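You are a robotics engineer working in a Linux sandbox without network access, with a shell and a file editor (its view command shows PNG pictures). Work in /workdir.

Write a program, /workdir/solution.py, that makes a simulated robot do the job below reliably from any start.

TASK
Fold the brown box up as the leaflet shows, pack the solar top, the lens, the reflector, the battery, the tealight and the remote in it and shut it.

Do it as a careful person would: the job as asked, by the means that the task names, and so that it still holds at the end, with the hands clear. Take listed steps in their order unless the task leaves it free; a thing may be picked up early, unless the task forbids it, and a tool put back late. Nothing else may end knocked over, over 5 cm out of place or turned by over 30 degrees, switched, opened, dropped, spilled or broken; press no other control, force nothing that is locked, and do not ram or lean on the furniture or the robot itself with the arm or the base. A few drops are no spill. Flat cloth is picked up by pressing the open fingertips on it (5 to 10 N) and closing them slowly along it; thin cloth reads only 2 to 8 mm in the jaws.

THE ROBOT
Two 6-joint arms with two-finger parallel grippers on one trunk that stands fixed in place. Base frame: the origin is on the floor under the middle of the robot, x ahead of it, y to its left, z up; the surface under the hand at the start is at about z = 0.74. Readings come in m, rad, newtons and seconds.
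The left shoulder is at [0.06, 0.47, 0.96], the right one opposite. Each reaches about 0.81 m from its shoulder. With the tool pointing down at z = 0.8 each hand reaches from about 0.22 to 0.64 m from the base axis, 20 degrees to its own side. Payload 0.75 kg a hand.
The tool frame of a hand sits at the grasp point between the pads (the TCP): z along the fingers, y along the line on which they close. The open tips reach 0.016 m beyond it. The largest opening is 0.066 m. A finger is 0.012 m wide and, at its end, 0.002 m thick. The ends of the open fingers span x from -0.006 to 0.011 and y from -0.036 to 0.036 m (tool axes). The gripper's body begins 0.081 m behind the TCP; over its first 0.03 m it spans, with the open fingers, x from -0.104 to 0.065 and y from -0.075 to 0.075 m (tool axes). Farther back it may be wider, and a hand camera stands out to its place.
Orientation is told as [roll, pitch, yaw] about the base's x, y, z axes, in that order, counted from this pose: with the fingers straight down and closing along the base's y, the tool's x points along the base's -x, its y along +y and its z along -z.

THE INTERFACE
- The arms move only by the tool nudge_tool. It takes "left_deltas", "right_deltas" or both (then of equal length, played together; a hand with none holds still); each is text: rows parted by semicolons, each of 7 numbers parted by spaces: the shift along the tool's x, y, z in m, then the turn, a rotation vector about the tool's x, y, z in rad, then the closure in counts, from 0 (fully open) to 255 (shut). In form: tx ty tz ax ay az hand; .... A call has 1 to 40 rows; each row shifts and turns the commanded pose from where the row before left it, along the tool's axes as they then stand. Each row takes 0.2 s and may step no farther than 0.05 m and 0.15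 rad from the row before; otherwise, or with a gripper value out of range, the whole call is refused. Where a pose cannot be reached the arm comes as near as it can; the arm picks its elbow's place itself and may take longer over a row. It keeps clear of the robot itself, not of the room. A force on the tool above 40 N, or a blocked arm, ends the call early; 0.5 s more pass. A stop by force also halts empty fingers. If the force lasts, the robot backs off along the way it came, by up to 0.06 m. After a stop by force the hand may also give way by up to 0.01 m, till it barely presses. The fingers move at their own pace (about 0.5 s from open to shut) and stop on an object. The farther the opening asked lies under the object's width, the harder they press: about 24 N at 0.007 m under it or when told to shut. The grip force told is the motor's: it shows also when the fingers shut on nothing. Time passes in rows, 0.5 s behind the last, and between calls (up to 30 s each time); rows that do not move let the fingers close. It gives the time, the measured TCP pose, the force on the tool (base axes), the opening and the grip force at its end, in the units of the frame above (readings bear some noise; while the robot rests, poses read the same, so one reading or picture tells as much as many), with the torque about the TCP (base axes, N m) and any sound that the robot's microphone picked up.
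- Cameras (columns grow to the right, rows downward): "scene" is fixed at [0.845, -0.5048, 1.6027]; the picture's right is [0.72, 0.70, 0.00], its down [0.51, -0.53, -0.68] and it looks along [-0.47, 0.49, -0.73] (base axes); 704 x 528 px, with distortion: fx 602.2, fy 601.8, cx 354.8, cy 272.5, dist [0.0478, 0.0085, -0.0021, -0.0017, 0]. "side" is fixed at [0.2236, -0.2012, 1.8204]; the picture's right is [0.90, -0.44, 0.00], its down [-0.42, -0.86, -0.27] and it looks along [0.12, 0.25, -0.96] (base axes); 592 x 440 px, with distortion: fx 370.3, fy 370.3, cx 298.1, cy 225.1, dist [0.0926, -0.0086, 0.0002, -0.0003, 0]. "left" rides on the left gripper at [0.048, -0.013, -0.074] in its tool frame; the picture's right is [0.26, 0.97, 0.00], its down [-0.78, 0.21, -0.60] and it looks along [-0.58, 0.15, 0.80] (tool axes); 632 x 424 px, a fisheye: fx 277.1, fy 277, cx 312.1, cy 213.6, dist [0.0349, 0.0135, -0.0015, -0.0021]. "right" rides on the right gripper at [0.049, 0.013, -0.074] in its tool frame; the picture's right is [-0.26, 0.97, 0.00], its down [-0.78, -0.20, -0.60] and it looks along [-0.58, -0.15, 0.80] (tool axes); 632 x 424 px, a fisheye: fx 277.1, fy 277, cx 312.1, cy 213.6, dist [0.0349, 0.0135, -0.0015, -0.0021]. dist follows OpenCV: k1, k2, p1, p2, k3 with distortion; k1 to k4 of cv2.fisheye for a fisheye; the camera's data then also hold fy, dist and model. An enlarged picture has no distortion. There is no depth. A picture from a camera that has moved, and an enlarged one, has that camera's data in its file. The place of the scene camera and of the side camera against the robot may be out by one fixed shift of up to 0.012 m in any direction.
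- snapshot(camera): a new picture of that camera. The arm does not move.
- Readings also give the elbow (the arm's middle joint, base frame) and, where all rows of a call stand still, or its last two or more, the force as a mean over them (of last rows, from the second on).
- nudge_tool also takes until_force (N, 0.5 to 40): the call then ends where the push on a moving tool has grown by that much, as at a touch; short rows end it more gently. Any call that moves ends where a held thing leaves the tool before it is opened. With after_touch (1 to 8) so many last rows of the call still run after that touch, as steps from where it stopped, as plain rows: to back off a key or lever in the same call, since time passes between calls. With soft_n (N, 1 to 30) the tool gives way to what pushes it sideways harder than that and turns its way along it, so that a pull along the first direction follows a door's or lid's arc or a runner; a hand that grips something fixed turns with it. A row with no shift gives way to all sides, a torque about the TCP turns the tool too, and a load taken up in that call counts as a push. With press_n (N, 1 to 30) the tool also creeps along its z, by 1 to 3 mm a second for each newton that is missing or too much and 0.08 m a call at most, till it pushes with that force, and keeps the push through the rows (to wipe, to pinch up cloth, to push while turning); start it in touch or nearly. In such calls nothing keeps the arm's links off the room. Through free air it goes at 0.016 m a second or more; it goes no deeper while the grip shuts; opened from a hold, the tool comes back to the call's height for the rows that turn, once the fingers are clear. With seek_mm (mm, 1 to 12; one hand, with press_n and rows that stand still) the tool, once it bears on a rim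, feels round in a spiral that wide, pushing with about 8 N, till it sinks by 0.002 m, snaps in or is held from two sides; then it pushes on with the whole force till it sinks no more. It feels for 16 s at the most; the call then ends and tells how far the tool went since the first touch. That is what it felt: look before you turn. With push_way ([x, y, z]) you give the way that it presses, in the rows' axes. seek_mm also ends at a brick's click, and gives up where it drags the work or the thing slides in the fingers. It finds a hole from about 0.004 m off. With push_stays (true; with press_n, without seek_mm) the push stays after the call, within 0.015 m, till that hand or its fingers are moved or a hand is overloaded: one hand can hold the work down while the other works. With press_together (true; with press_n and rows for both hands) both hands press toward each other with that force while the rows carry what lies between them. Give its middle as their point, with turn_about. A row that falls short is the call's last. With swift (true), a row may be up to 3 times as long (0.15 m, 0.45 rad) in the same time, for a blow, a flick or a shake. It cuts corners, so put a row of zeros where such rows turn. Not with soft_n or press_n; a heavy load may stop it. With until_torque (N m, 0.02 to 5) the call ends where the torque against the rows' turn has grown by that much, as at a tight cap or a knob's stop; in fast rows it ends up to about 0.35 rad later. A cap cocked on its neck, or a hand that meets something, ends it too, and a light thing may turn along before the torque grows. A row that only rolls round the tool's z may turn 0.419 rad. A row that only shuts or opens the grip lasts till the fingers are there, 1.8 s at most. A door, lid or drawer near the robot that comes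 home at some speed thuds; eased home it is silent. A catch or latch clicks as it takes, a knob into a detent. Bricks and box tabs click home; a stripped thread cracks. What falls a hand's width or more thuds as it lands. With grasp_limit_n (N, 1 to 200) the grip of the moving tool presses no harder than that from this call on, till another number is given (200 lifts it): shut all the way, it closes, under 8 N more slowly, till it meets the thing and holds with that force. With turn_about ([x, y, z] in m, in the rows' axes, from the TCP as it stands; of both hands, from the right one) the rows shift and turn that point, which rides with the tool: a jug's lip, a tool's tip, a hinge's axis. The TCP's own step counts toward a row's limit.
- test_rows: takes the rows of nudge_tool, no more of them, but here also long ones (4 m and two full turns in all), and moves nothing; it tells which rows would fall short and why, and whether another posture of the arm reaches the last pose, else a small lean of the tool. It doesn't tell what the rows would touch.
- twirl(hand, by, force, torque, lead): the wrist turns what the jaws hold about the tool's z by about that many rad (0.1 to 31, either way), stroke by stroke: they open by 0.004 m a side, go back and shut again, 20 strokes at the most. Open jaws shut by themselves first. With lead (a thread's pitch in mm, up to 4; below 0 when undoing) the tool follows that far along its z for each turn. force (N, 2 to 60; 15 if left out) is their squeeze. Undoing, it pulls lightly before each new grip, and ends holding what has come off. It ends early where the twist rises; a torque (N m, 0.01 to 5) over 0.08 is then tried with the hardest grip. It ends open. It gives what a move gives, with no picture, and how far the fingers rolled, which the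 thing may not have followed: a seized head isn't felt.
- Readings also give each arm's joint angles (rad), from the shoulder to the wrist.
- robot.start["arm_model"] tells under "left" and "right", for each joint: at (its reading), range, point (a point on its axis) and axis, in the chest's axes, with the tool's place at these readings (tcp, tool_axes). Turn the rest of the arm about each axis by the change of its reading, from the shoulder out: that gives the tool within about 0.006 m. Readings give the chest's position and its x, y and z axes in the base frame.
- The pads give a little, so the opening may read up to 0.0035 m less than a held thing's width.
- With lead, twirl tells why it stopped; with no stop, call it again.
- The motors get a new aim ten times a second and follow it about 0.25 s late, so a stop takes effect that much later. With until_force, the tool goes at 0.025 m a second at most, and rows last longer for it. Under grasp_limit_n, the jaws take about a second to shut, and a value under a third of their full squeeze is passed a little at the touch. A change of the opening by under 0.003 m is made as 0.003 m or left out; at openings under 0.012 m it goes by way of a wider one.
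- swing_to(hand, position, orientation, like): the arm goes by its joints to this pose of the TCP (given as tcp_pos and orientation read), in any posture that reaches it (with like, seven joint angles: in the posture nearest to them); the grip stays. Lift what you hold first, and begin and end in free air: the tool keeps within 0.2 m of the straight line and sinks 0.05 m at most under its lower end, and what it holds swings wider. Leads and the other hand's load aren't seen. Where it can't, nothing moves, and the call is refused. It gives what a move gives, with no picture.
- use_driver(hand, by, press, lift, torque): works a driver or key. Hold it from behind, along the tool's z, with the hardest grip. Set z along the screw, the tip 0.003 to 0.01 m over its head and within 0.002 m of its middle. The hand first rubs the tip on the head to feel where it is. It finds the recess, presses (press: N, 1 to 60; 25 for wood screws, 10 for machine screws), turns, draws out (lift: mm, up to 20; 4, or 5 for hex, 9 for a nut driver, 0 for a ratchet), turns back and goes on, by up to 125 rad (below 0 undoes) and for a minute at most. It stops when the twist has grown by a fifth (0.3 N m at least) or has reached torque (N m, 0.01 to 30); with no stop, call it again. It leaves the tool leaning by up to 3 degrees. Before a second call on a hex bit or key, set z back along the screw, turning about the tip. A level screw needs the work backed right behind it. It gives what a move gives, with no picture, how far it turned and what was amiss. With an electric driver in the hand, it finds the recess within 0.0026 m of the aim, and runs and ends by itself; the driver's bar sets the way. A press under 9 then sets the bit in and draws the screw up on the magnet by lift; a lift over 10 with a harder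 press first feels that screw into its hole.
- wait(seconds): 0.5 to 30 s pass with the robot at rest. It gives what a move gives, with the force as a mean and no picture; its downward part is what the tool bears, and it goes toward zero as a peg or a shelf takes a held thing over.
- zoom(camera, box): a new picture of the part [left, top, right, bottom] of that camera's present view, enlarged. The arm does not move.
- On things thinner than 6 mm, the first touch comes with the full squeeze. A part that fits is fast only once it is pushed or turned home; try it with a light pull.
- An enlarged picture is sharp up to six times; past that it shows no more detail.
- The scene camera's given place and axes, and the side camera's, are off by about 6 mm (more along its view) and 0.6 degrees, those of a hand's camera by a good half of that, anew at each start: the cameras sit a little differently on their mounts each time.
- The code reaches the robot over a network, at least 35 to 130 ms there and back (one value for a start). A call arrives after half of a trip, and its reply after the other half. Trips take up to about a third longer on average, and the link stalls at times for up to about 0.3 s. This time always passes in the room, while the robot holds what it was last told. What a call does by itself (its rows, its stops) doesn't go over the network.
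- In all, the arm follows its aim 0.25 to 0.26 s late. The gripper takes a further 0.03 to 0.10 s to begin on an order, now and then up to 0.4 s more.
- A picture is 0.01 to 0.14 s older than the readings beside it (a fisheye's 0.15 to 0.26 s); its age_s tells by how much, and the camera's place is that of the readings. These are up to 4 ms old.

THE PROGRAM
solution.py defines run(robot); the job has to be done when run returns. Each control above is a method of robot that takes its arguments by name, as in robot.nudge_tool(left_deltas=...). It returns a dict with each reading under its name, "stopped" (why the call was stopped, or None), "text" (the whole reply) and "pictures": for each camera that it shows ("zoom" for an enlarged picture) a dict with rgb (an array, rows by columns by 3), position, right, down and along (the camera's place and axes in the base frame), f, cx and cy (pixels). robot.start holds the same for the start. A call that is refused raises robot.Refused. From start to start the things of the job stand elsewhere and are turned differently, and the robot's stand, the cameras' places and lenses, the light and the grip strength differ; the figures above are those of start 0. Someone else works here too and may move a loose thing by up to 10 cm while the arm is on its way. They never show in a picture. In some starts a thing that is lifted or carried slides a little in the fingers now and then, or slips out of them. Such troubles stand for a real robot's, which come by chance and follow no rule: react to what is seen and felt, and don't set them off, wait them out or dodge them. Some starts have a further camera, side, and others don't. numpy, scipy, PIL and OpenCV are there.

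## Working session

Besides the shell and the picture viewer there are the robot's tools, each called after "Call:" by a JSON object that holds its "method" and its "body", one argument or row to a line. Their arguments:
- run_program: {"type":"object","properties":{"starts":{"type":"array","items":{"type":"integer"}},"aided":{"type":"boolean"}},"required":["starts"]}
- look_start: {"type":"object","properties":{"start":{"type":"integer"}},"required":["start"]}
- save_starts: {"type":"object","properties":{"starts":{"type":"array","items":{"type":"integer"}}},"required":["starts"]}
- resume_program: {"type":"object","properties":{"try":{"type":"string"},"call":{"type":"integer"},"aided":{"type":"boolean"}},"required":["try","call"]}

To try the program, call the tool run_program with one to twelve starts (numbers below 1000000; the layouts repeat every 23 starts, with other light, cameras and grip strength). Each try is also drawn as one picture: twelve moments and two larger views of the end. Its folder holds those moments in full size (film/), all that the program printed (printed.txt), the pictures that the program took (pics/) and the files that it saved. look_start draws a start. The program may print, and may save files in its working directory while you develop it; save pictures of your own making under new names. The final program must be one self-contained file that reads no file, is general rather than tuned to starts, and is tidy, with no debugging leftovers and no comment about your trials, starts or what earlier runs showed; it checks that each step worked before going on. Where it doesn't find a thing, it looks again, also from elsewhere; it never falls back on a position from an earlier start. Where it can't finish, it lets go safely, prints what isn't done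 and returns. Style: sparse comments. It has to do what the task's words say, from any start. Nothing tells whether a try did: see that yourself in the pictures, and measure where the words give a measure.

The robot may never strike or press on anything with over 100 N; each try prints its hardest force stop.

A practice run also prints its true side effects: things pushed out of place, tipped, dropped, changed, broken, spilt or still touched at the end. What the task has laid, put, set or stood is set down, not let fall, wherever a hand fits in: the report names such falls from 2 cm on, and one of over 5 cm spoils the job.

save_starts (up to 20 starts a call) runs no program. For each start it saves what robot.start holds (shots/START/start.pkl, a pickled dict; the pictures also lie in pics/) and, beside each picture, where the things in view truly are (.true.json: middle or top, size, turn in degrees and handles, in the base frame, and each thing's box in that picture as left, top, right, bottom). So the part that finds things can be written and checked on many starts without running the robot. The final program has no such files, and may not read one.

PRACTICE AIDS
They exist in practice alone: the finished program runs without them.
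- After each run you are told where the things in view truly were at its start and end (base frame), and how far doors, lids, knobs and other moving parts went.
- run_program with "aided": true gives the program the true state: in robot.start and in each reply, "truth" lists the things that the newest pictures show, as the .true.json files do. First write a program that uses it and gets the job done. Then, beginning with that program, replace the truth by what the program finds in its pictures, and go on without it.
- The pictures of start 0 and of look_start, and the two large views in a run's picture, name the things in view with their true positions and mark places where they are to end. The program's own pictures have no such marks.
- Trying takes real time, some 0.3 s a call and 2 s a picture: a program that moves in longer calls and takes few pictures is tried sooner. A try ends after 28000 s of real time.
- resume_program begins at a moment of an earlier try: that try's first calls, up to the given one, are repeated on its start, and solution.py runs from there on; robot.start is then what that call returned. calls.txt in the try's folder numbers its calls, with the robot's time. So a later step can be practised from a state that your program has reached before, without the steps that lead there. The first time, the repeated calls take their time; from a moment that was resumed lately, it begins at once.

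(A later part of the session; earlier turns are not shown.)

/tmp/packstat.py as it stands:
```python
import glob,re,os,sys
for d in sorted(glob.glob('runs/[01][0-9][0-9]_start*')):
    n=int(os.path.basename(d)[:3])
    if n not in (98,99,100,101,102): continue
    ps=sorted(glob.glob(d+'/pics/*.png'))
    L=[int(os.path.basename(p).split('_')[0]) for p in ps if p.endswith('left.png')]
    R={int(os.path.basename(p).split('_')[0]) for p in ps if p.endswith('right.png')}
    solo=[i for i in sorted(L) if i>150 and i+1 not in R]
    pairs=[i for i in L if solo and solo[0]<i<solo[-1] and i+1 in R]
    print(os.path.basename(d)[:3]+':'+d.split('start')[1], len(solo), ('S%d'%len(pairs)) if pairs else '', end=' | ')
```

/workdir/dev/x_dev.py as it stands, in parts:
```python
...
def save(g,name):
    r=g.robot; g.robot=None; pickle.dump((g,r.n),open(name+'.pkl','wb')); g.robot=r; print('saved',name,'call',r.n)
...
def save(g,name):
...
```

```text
truly, at the start (base frame, m): brown box middle [0.394, -0.047, 0.741], turned -164.0 degrees; solar top middle [0.32, 0.232, 0.75], turned 19.0 degrees; brown box inside top [0.394, -0.048, 0.743], turned -164.0 degrees; lens middle [0.349, 0.335, 0.751], turned 10.0 degrees; reflector middle [0.436, 0.27, 0.752], turned -8.0 degrees; battery middle [0.455, 0.358, 0.748], turned -16.0 degrees; tealight middle [0.568, 0.214, 0.753], turned 12.0 degrees; remote middle [0.509, 0.286, 0.748], turned -9.0 degrees; brown box right side middle [0.272, -0.082, 0.741], turned to 0.0 degrees (shut 90.0, open 0.0); brown box right front ear middle [0.235, 0.045, 0.741], turned to -0.0 degrees (shut 90.0, open 0.0); stock carton middle [0.485, 0.645, 0.765], turned -91.0 degrees; brown box front wall middle [0.357, 0.081, 0.741], turned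 to -0.0 degrees (shut 90.0, open 0.0); brown box wall top middle [0.349, 0.108, 0.741], turned to -0.0 degrees (shut 90.0, open 0.0); brown box inner wall middle [0.341, 0.136, 0.741], turned to 0.0 degrees (shut 90.0, open 0.0); brown box left front ear middle [0.479, 0.116, 0.741], turned to -0.0 degrees (shut 90.0, open 0.0); brown box right back ear middle [0.309, -0.208, 0.741], turned to 0.0 degrees (shut 90.0, open 0.0)
truly, at the end (base frame, m): brown box middle [0.4, 0.201, 0.741], turned 179.0 degrees; solar top middle [0.44, 0.141, 0.753], turned 2.0 degrees; brown box inside top [0.4, 0.199, 0.743], turned 179.0 degrees; lens middle [0.358, 0.139, 0.754], turned -7.0 degrees; reflector middle [0.437, 0.195, 0.755], turned -26.0 degrees; battery middle [0.361, 0.203, 0.751], turned -92.0 degrees; tealight middle [0.363, 0.257, 0.756], turned -34.0 degrees; remote middle [0.441, 0.255, 0.751], turned -92.0 degrees; brown box right front ear middle [0.33, 0.306, 0.767], turned to 89.6 degrees (shut 90.0, open 0.0); brown box right side middle [0.299, 0.203, 0.767], turned to 90.1 degrees (shut 90.0, open 0.0); brown box right lid wing middle [0.306, 0.199, 0.772], turned to 97.4 degrees (shut 90.0, open 0.0); brown box wall top middle [0.403, 0.304, 0.793], turned to 89.6 degrees (shut 90.0, open 0.0); brown box lid flap middle [0.402, 0.296, 0.771], turned to 87.1 degrees (shut 90.0, open 0.0); brown box inner wall middle [0.402, 0.301, 0.767], turned to 89.6 degrees (shut 90.0, open 0.0); brown box front wall middle [0.403, 0.308, 0.767], turned to 89.4 degrees (shut 90.0, open 0.0); brown box lid middle [0.4, 0.194, 0.792], turned to 92.6 degrees (shut 90.0, open 0.0)
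truly, parts that move: brown box right side turns from 90 (shut) to 0 (open) degrees: 0 at the start, -0.1 to 151.6 on the way, 90.1 at the end; brown box right front ear turns from 90 (shut) to 0 (open) degrees: -0 at the start, -47.8 to 153.9 on the way, 89.6 at the end; brown box front wall turns from 90 (shut) to 0 (open) degrees: -0 at the start, -0.1 to 90.6 on the way, 89.4 at the end; brown box wall top turns from 90 (shut) to 0 (open) degrees: -0 at the start, -0 to 98.4 on the way, 89.6 at the end; brown box inner wall turns from 90 (shut) to 0 (open) degrees: 0 at the start, 0 to 110.2 on the way, 89.6 at the end; brown box left front ear turns from 90 (shut) to 0 (open) degrees: -0 at the start, -69.2 to 158.4 on the way, 89.6 at the end; brown box right back ear turns from 90 (shut) to 0 (open) degrees: 0 at the start, -47.7 to 154.2 on the way, 89.5 at the end; brown box right lid wing turns from 90 (shut) to 0 (open) degrees: 0 at the start, 0 to 170.4 on the way, 97.4 at the end
The box is folded, packed and shut.

start 203: the program ran to its end; ended at 1824 s after 835 calls; force stops 0; side effects: none; picture: runs/099_start203/film.png
truly, at the start (base frame, m): brown box middle [0.385, -0.004, 0.741], turned 150.0 degrees; solar top middle [0.267, 0.247, 0.75], turned 6.0 degrees; brown box inside top [0.384, -0.006, 0.743], turned 150.0 degrees; lens middle [0.28, 0.361, 0.751], turned 3.0 degrees; reflector middle [0.354, 0.29, 0.752], turned 27.0 degrees; battery middle [0.398, 0.394, 0.748], turned -16.0 degrees; tealight middle [0.509, 0.231, 0.753], turned 15.0 degrees; remote middle [0.483, 0.357, 0.748], turned 11.0 degrees; brown box right side middle [0.275, 0.06, 0.741], turned to 0.0 degrees (shut 90.0, open 0.0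); brown box right back ear middle [0.209, -0.055, 0.741], turned to 0.0 degrees (shut 90.0, open 0.0); brown box back wall middle [0.319, -0.119, 0.741], turned to -0.0 degrees (shut 90.0, open 0.0); brown box right front ear middle [0.341, 0.174, 0.741], turned to -0.0 degrees (shut 90.0, open 0.0); brown box front wall middle [0.451, 0.11, 0.741], turned to -0.0 degrees (shut 90.0, open 0.0); brown box wall top middle [0.466, 0.135, 0.741], turned to -0.0 degrees (shut 90.0, open 0.0); brown box left side middle [0.495, -0.068, 0.741], turned to 0.0 degrees (shut 90.0, open 0.0); brown box inner wall middle [0.48, 0.16, 0.741], turned to 0.0 degrees (shut 90.0, open 0.0)
truly, at the end (base frame, m): brown box middle [0.419, 0.202, 0.741], turned 178.0 degrees; solar top middle [0.457, 0.14, 0.753], turned 34.0 degrees; lens middle [0.378, 0.143, 0.754], turned -75.0 degrees; reflector middle [0.458, 0.194, 0.755], turned 8.0 degrees; battery middle [0.381, 0.203, 0.751], turned -93.0 degrees; tealight middle [0.381, 0.256, 0.756], turned -19.0 degrees; brown box right side middle [0.318, 0.206, 0.767], turned to 90.2 degrees (shut 90.0, open 0.0); brown box right lid wing middle [0.324, 0.202, 0.772], turned to 97.0 degrees (shut 90.0, open 0.0); brown box right front ear middle [0.352, 0.308, 0.767], turned to 89.6 degrees (shut 90.0, open 0.0); brown box wall top middle [0.424, 0.305, 0.793], turned to 88.7 degrees (shut 90.0, open 0.0); brown box lid middle [0.419, 0.195, 0.792], turned to 92.8 degrees (shut 90.0, open 0.0); brown box lid flap middle [0.423, 0.297, 0.77], turned to 86.9 degrees (shut 90.0, open 0.0); brown box inner wall middle [0.423, 0.301, 0.768], turned to 90.5 degrees (shut 90.0, open 0.0); brown box front wall middle [0.424, 0.308, 0.767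], turned to 89.4 degrees (shut 90.0, open 0.0); brown box right back ear middle [0.342, 0.102, 0.767], turned to 89.5 degrees (shut 90.0, open 0.0); brown box left front ear middle [0.496, 0.302, 0.767], turned to 89.6 degrees (shut 90.0, open 0.0)
truly, parts that move: brown box right side turns from 90 (shut) to 0 (open) degrees: 0 at the start, 0 to 156.8 on the way, 90.2 at the end; brown box right back ear turns from 90 (shut) to 0 (open) degrees: 0 at the start, -64.7 to 154.7 on the way, 89.5 at the end; brown box back wall turns from 90 (shut) to 0 (open) degrees: -0 at the start, -3.1 to 90.5 on the way, 87.6 at the end; brown box right front ear turns from 90 (shut) to 0 (open) degrees: -0 at the start, -64.8 to 156.7 on the way, 89.6 at the end; brown box front wall turns from 90 (shut) to 0 (open) degrees: -0 at the start, -0.1 to 90.6 on the way, 89.4 at the end; brown box wall top turns from 90 (shut) to 0 (open) degrees: -0 at the start, -0 to 98.3 on the way, 88.7 at the end; brown box left side turns from 90 (shut) to 0 (open) degrees: 0 at the start, 0 to 146.5 on the way, 89.2 at the end; brown box inner wall turns from 90 (shut) to 0 (open) degrees: 0 at the start, 0 to 110.9 on the way, 90.5 at the end
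The box is folded, packed and shut.
```

```bash
cd /workdir; python3 /tmp/packstat.py; echo; python3 - <<'E'
from PIL import Image, ImageDraw
import glob
W=Image.new('RGB',(4*352,3*264))
def crop(p):
    im=Image.open(p).convert('RGB'); w,h=im.size
    return im.crop((53,0,w-53,h)).resize((352,264),Image.LANCZOS)
for i,s in enumerate(list(range(193,204))+[203]):
    fs=sorted(glob.glob(f'runs/099_start{s}/film/*.png'))
    c=crop(fs[-1] if i<11 else fs[-2])
    ImageDraw.Draw(c).text((4,4),str(s)+('' if i<11 else ' before shutting'),fill=(255,0,0))
    W.paste(c,((i%4)*352,(i//4)*264))
W.save('/tmp/ends099.png')
Image.open(sorted(glob.glob('runs/099_start203/film/*.png'))[-2]).convert('RGB').resize((1280,800),Image.LANCZOS).save('/tmp/chk.png')
E
for s in 183 189; do grep -i -n -E 'stop' runs/098_start$s/calls.txt | cut -c1-160 | head -3; done; for s in 196 197 201; do grep -i -n -E 'stop' runs/099_start$s/calls.txt | cut -c1-160| head -3; done; head -3 runs/099_start196/calls.txt | cut -c1-200
cmp solution.py bak/final_2245.py && echo same; grep -n -E '#|open\(|truth|import ' solution.py | head -40
```

```text
098:181 14  | 098:182 16  | 098:183 13  | 098:184 15  | 098:185 13  | 098:186 17  | 098:187 13  | 098:188 16  | 098:189 17  | 098:190 13  | 098:191 15  | 098:192 15  | 099:193 16  | 099:194 13  | 099:195 14  | 099:196 15  | 099:197 16  | 099:198 15  | 099:199 13  | 099:200 15  | 099:201 15  | 099:202 14 S11 | 099:203 15  | 
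1 10.5 s nudge_tool
2 12.3 s nudge_tool
3 13.1 s swing_to
same
5:import re
7:import cv2
8:import numpy as np
9:from scipy.ndimage import map_coordinates
10:from scipy.optimize import least_squares
11:from scipy.spatial.transform import Rotation
90:        self.astray = True  # the commanded pose isn't known till a swing has set it
```

View /tmp/ends099.png

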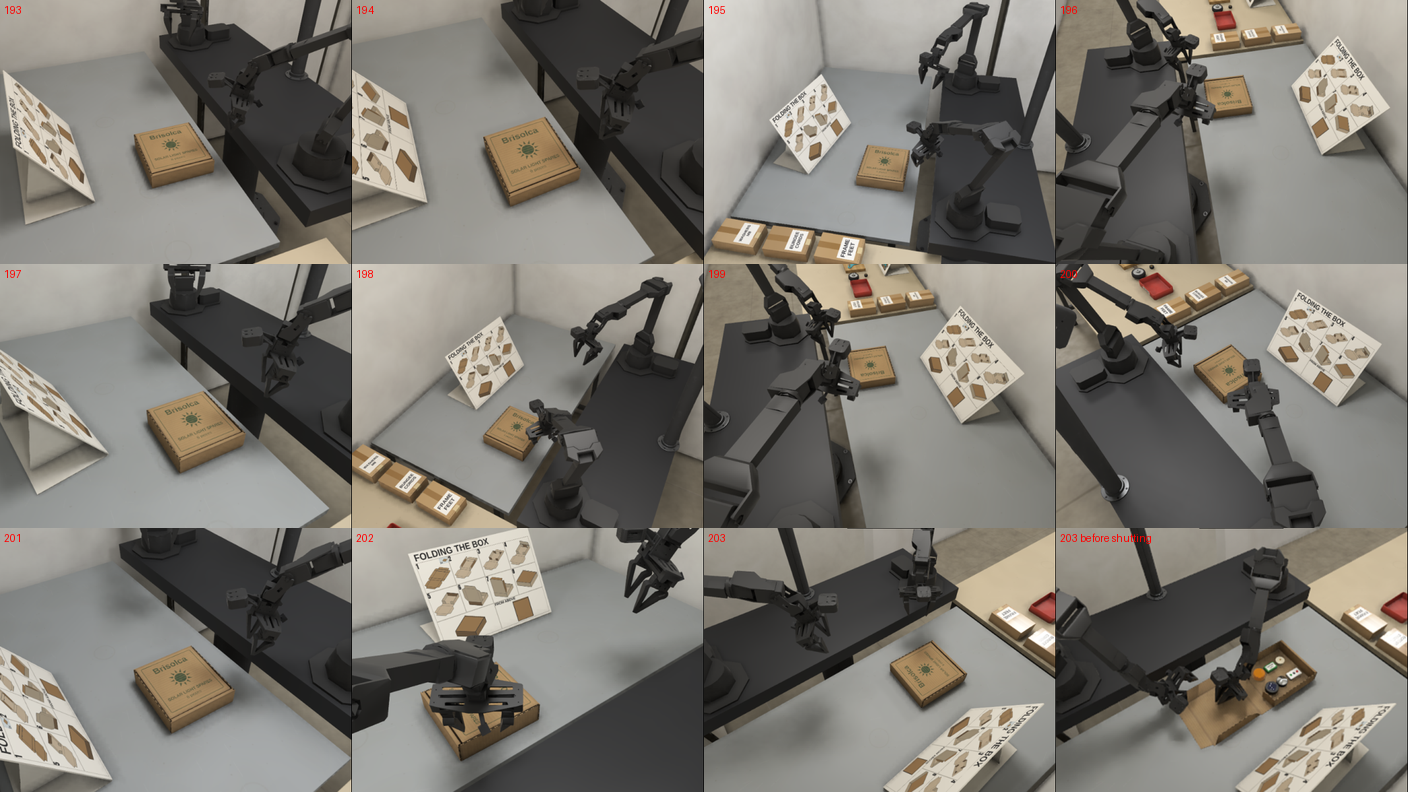

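View /tmp/chk.png

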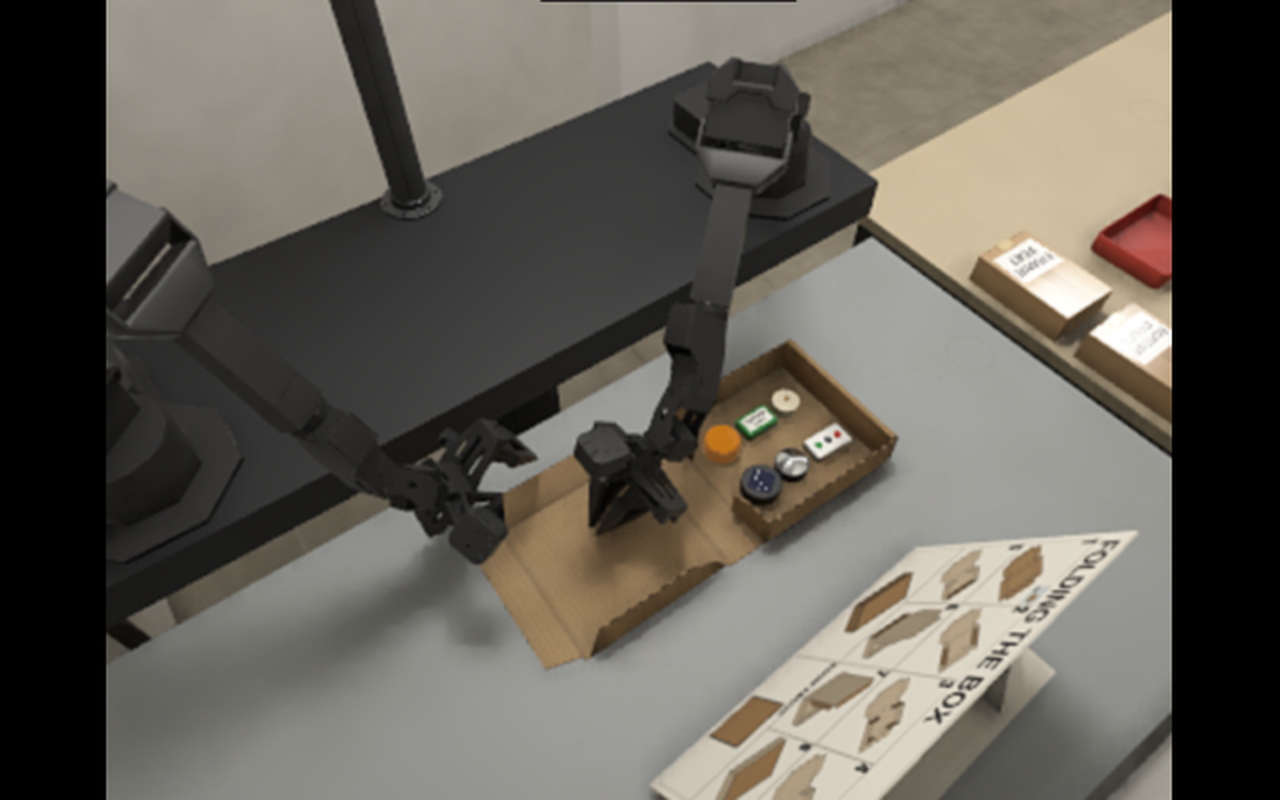

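```bash
cd /workdir; ls runs/099_start202/pics/*.png | xargs -n1 basename | sed 's/.png//' | sort -n | awk -F_ '$1>150' | tr '\n' ' '; echo; echo; ls runs/099_start201/pics/*.png | xargs -n1 basename | sed 's/.png//' | sort -n | awk -F_ '$1>150' | tr '\n' ' '; echo; cat runs/099_start202/printed.txt; ls runs/099_start202/film; sed -n 1,14p solution.py; tail -32 solution.py
```

```text
153_left 154_right 182_left 183_right 193_left 195_right 237_left 238_right 251_left 252_right 295_left 296_right 309_left 310_right 356_left 357_right 403_left 404_right 413_left 414_right 440_left 441_right 488_left 489_right 501_left 502_right 515_left 516_right 519_left 525_left 530_left 540_left 545_left 554_left 559_left 571_left 577_left 588_left 594_left 603_left 610_left 616_left 617_right 628_left 629_right 656_left 657_right 695_left 696_right 725_left 726_right 764_left 765_right 805_left 806_right 831_left 832_right 835_left 836_right 877_left 878_right 881_left 882_right 

151_right 177_left 178_right 191_left 192_right 238_left 239_right 251_left 252_right 296_left 297_right 309_left 310_right 352_left 353_right 394_left 395_right 408_left 409_right 435_left 436_right 479_left 480_right 488_left 489_right 500_left 501_right 504_left 508_left 514_left 521_left 525_left 531_left 537_left 548_left 556_left 567_left 573_left 583_left 590_left 602_left 609_left 619_left 620_right 631_left 632_right 662_left 663_right 708_left 709_right 739_left 740_right 776_left 777_right 815_left 816_right 839_left 840_right 843_left 844_right 885_left 886_right 889_left 890_right 
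The box is folded, packed and shut.
00_0s.png
01_67s.png
02_107s.png
03_182s.png
04_268s.png
05_419s.png
06_591s.png
07_857s.png
08_1004s.png
09_1235s.png
10_1446s.png
11_1711s.png
"""Folds a flat mailer box, packs six things in it and shuts it, with two arms and their wrist cameras.

The box's frame has its origin under the middle of the base, y towards the front wall and x along that wall, away from the robot.
"""
import re

import cv2
import numpy as np
from scipy.ndimage import map_coordinates
from scipy.optimize import least_squares
from scipy.spatial.transform import Rotation

X, Y, Z = np.eye(3)
inv = np.linalg.inv
        self.until('raising the lid', lambda: lid() > 30, lambda: raise_lid(rig, self.B), ['back wall'], (.4, .19, .022))
        self.until('shutting the lid', lambda: lid() > 174 and angles['flap'] > 45, act, ['back wall', 'flap'], tries=2)

    def stand_clear(self):
        """Sets down what the left hand carries, and lifts both hands away open."""
        rig = self.rig
        if self.holding:
            item, take = self.holding
            rig.move({rig.left: [shift(0, 0, .08) @ take]})
            set_down(rig, rig.left, item, take)
        for arm in rig.arms:
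            T = arm.now
            rig.move({arm: [(T, max(arm.gap, .03)), T, T @ shift(0, 0, -max(TABLE + .17 - T[2, 3], 0))]}, step=.015)


def run(robot):
    job = Job(robot)
    steps = [('find the blank', job.find_blank), ('fold the sides up', job.fold_sides), ('fold the ears in', job.fold_ears),
             ('fold and lock the front wall', job.fold_front), ('pack the things', job.pack),
             ('fold the wings and the flap', job.fold_lid), ('shut the lid', job.shut)]
    try:
        while steps:
            steps[0][1]()
            steps.pop(0)
    except (Trouble, robot.Refused) as trouble:
        print(f'Stopped: {trouble}. Not done:', ', '.join(name for name, _ in steps))
        try:
            job.stand_clear()
        except (Trouble, robot.Refused) as trouble:
            print(f'Could not clear the hands: {trouble}')
    else:
        print('The box is folded, packed and shut.')
```

View /workdir/runs/099_start202/film.png

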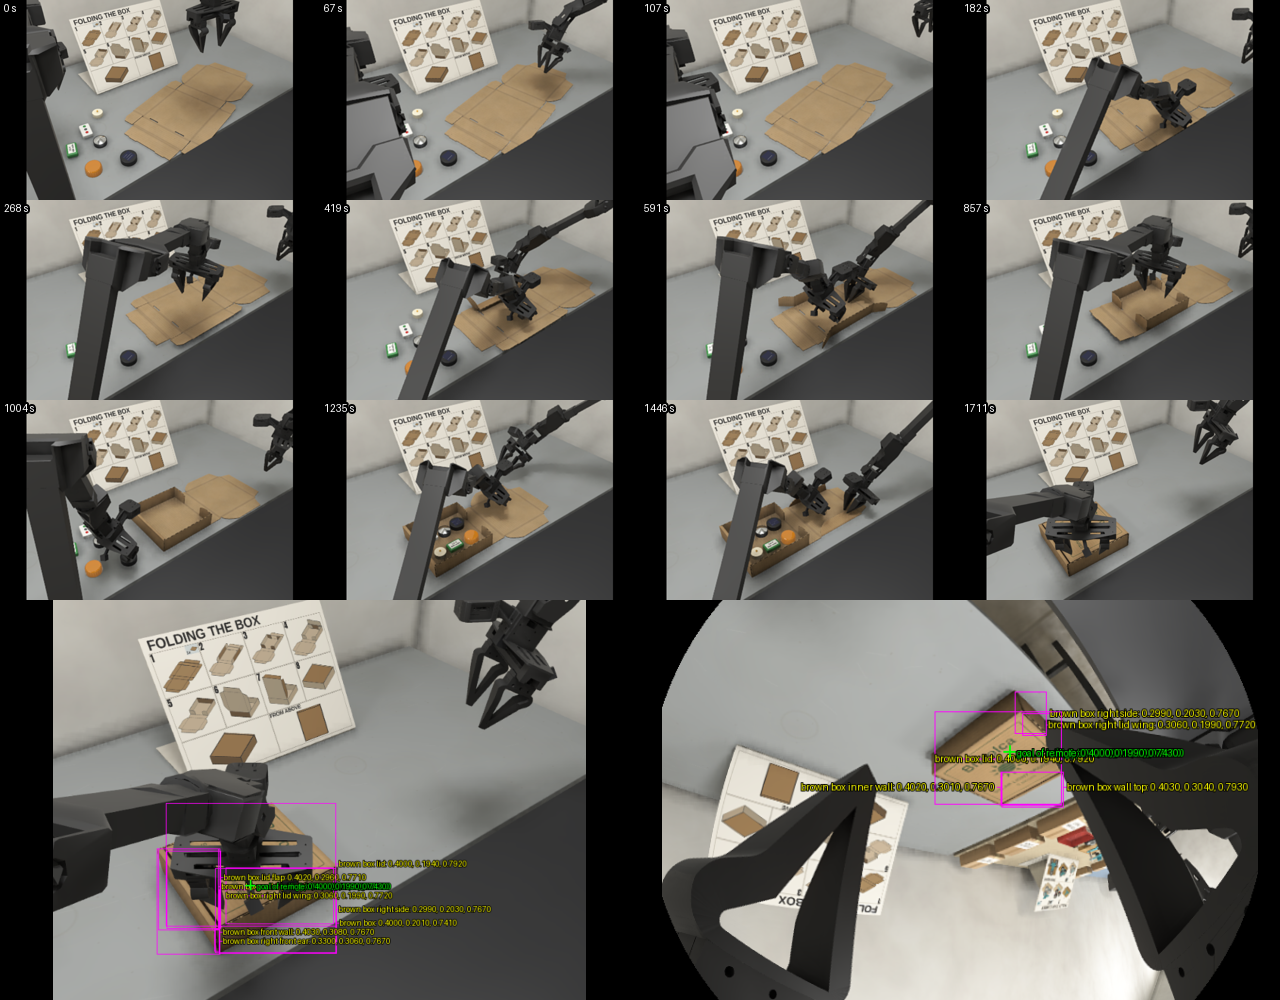

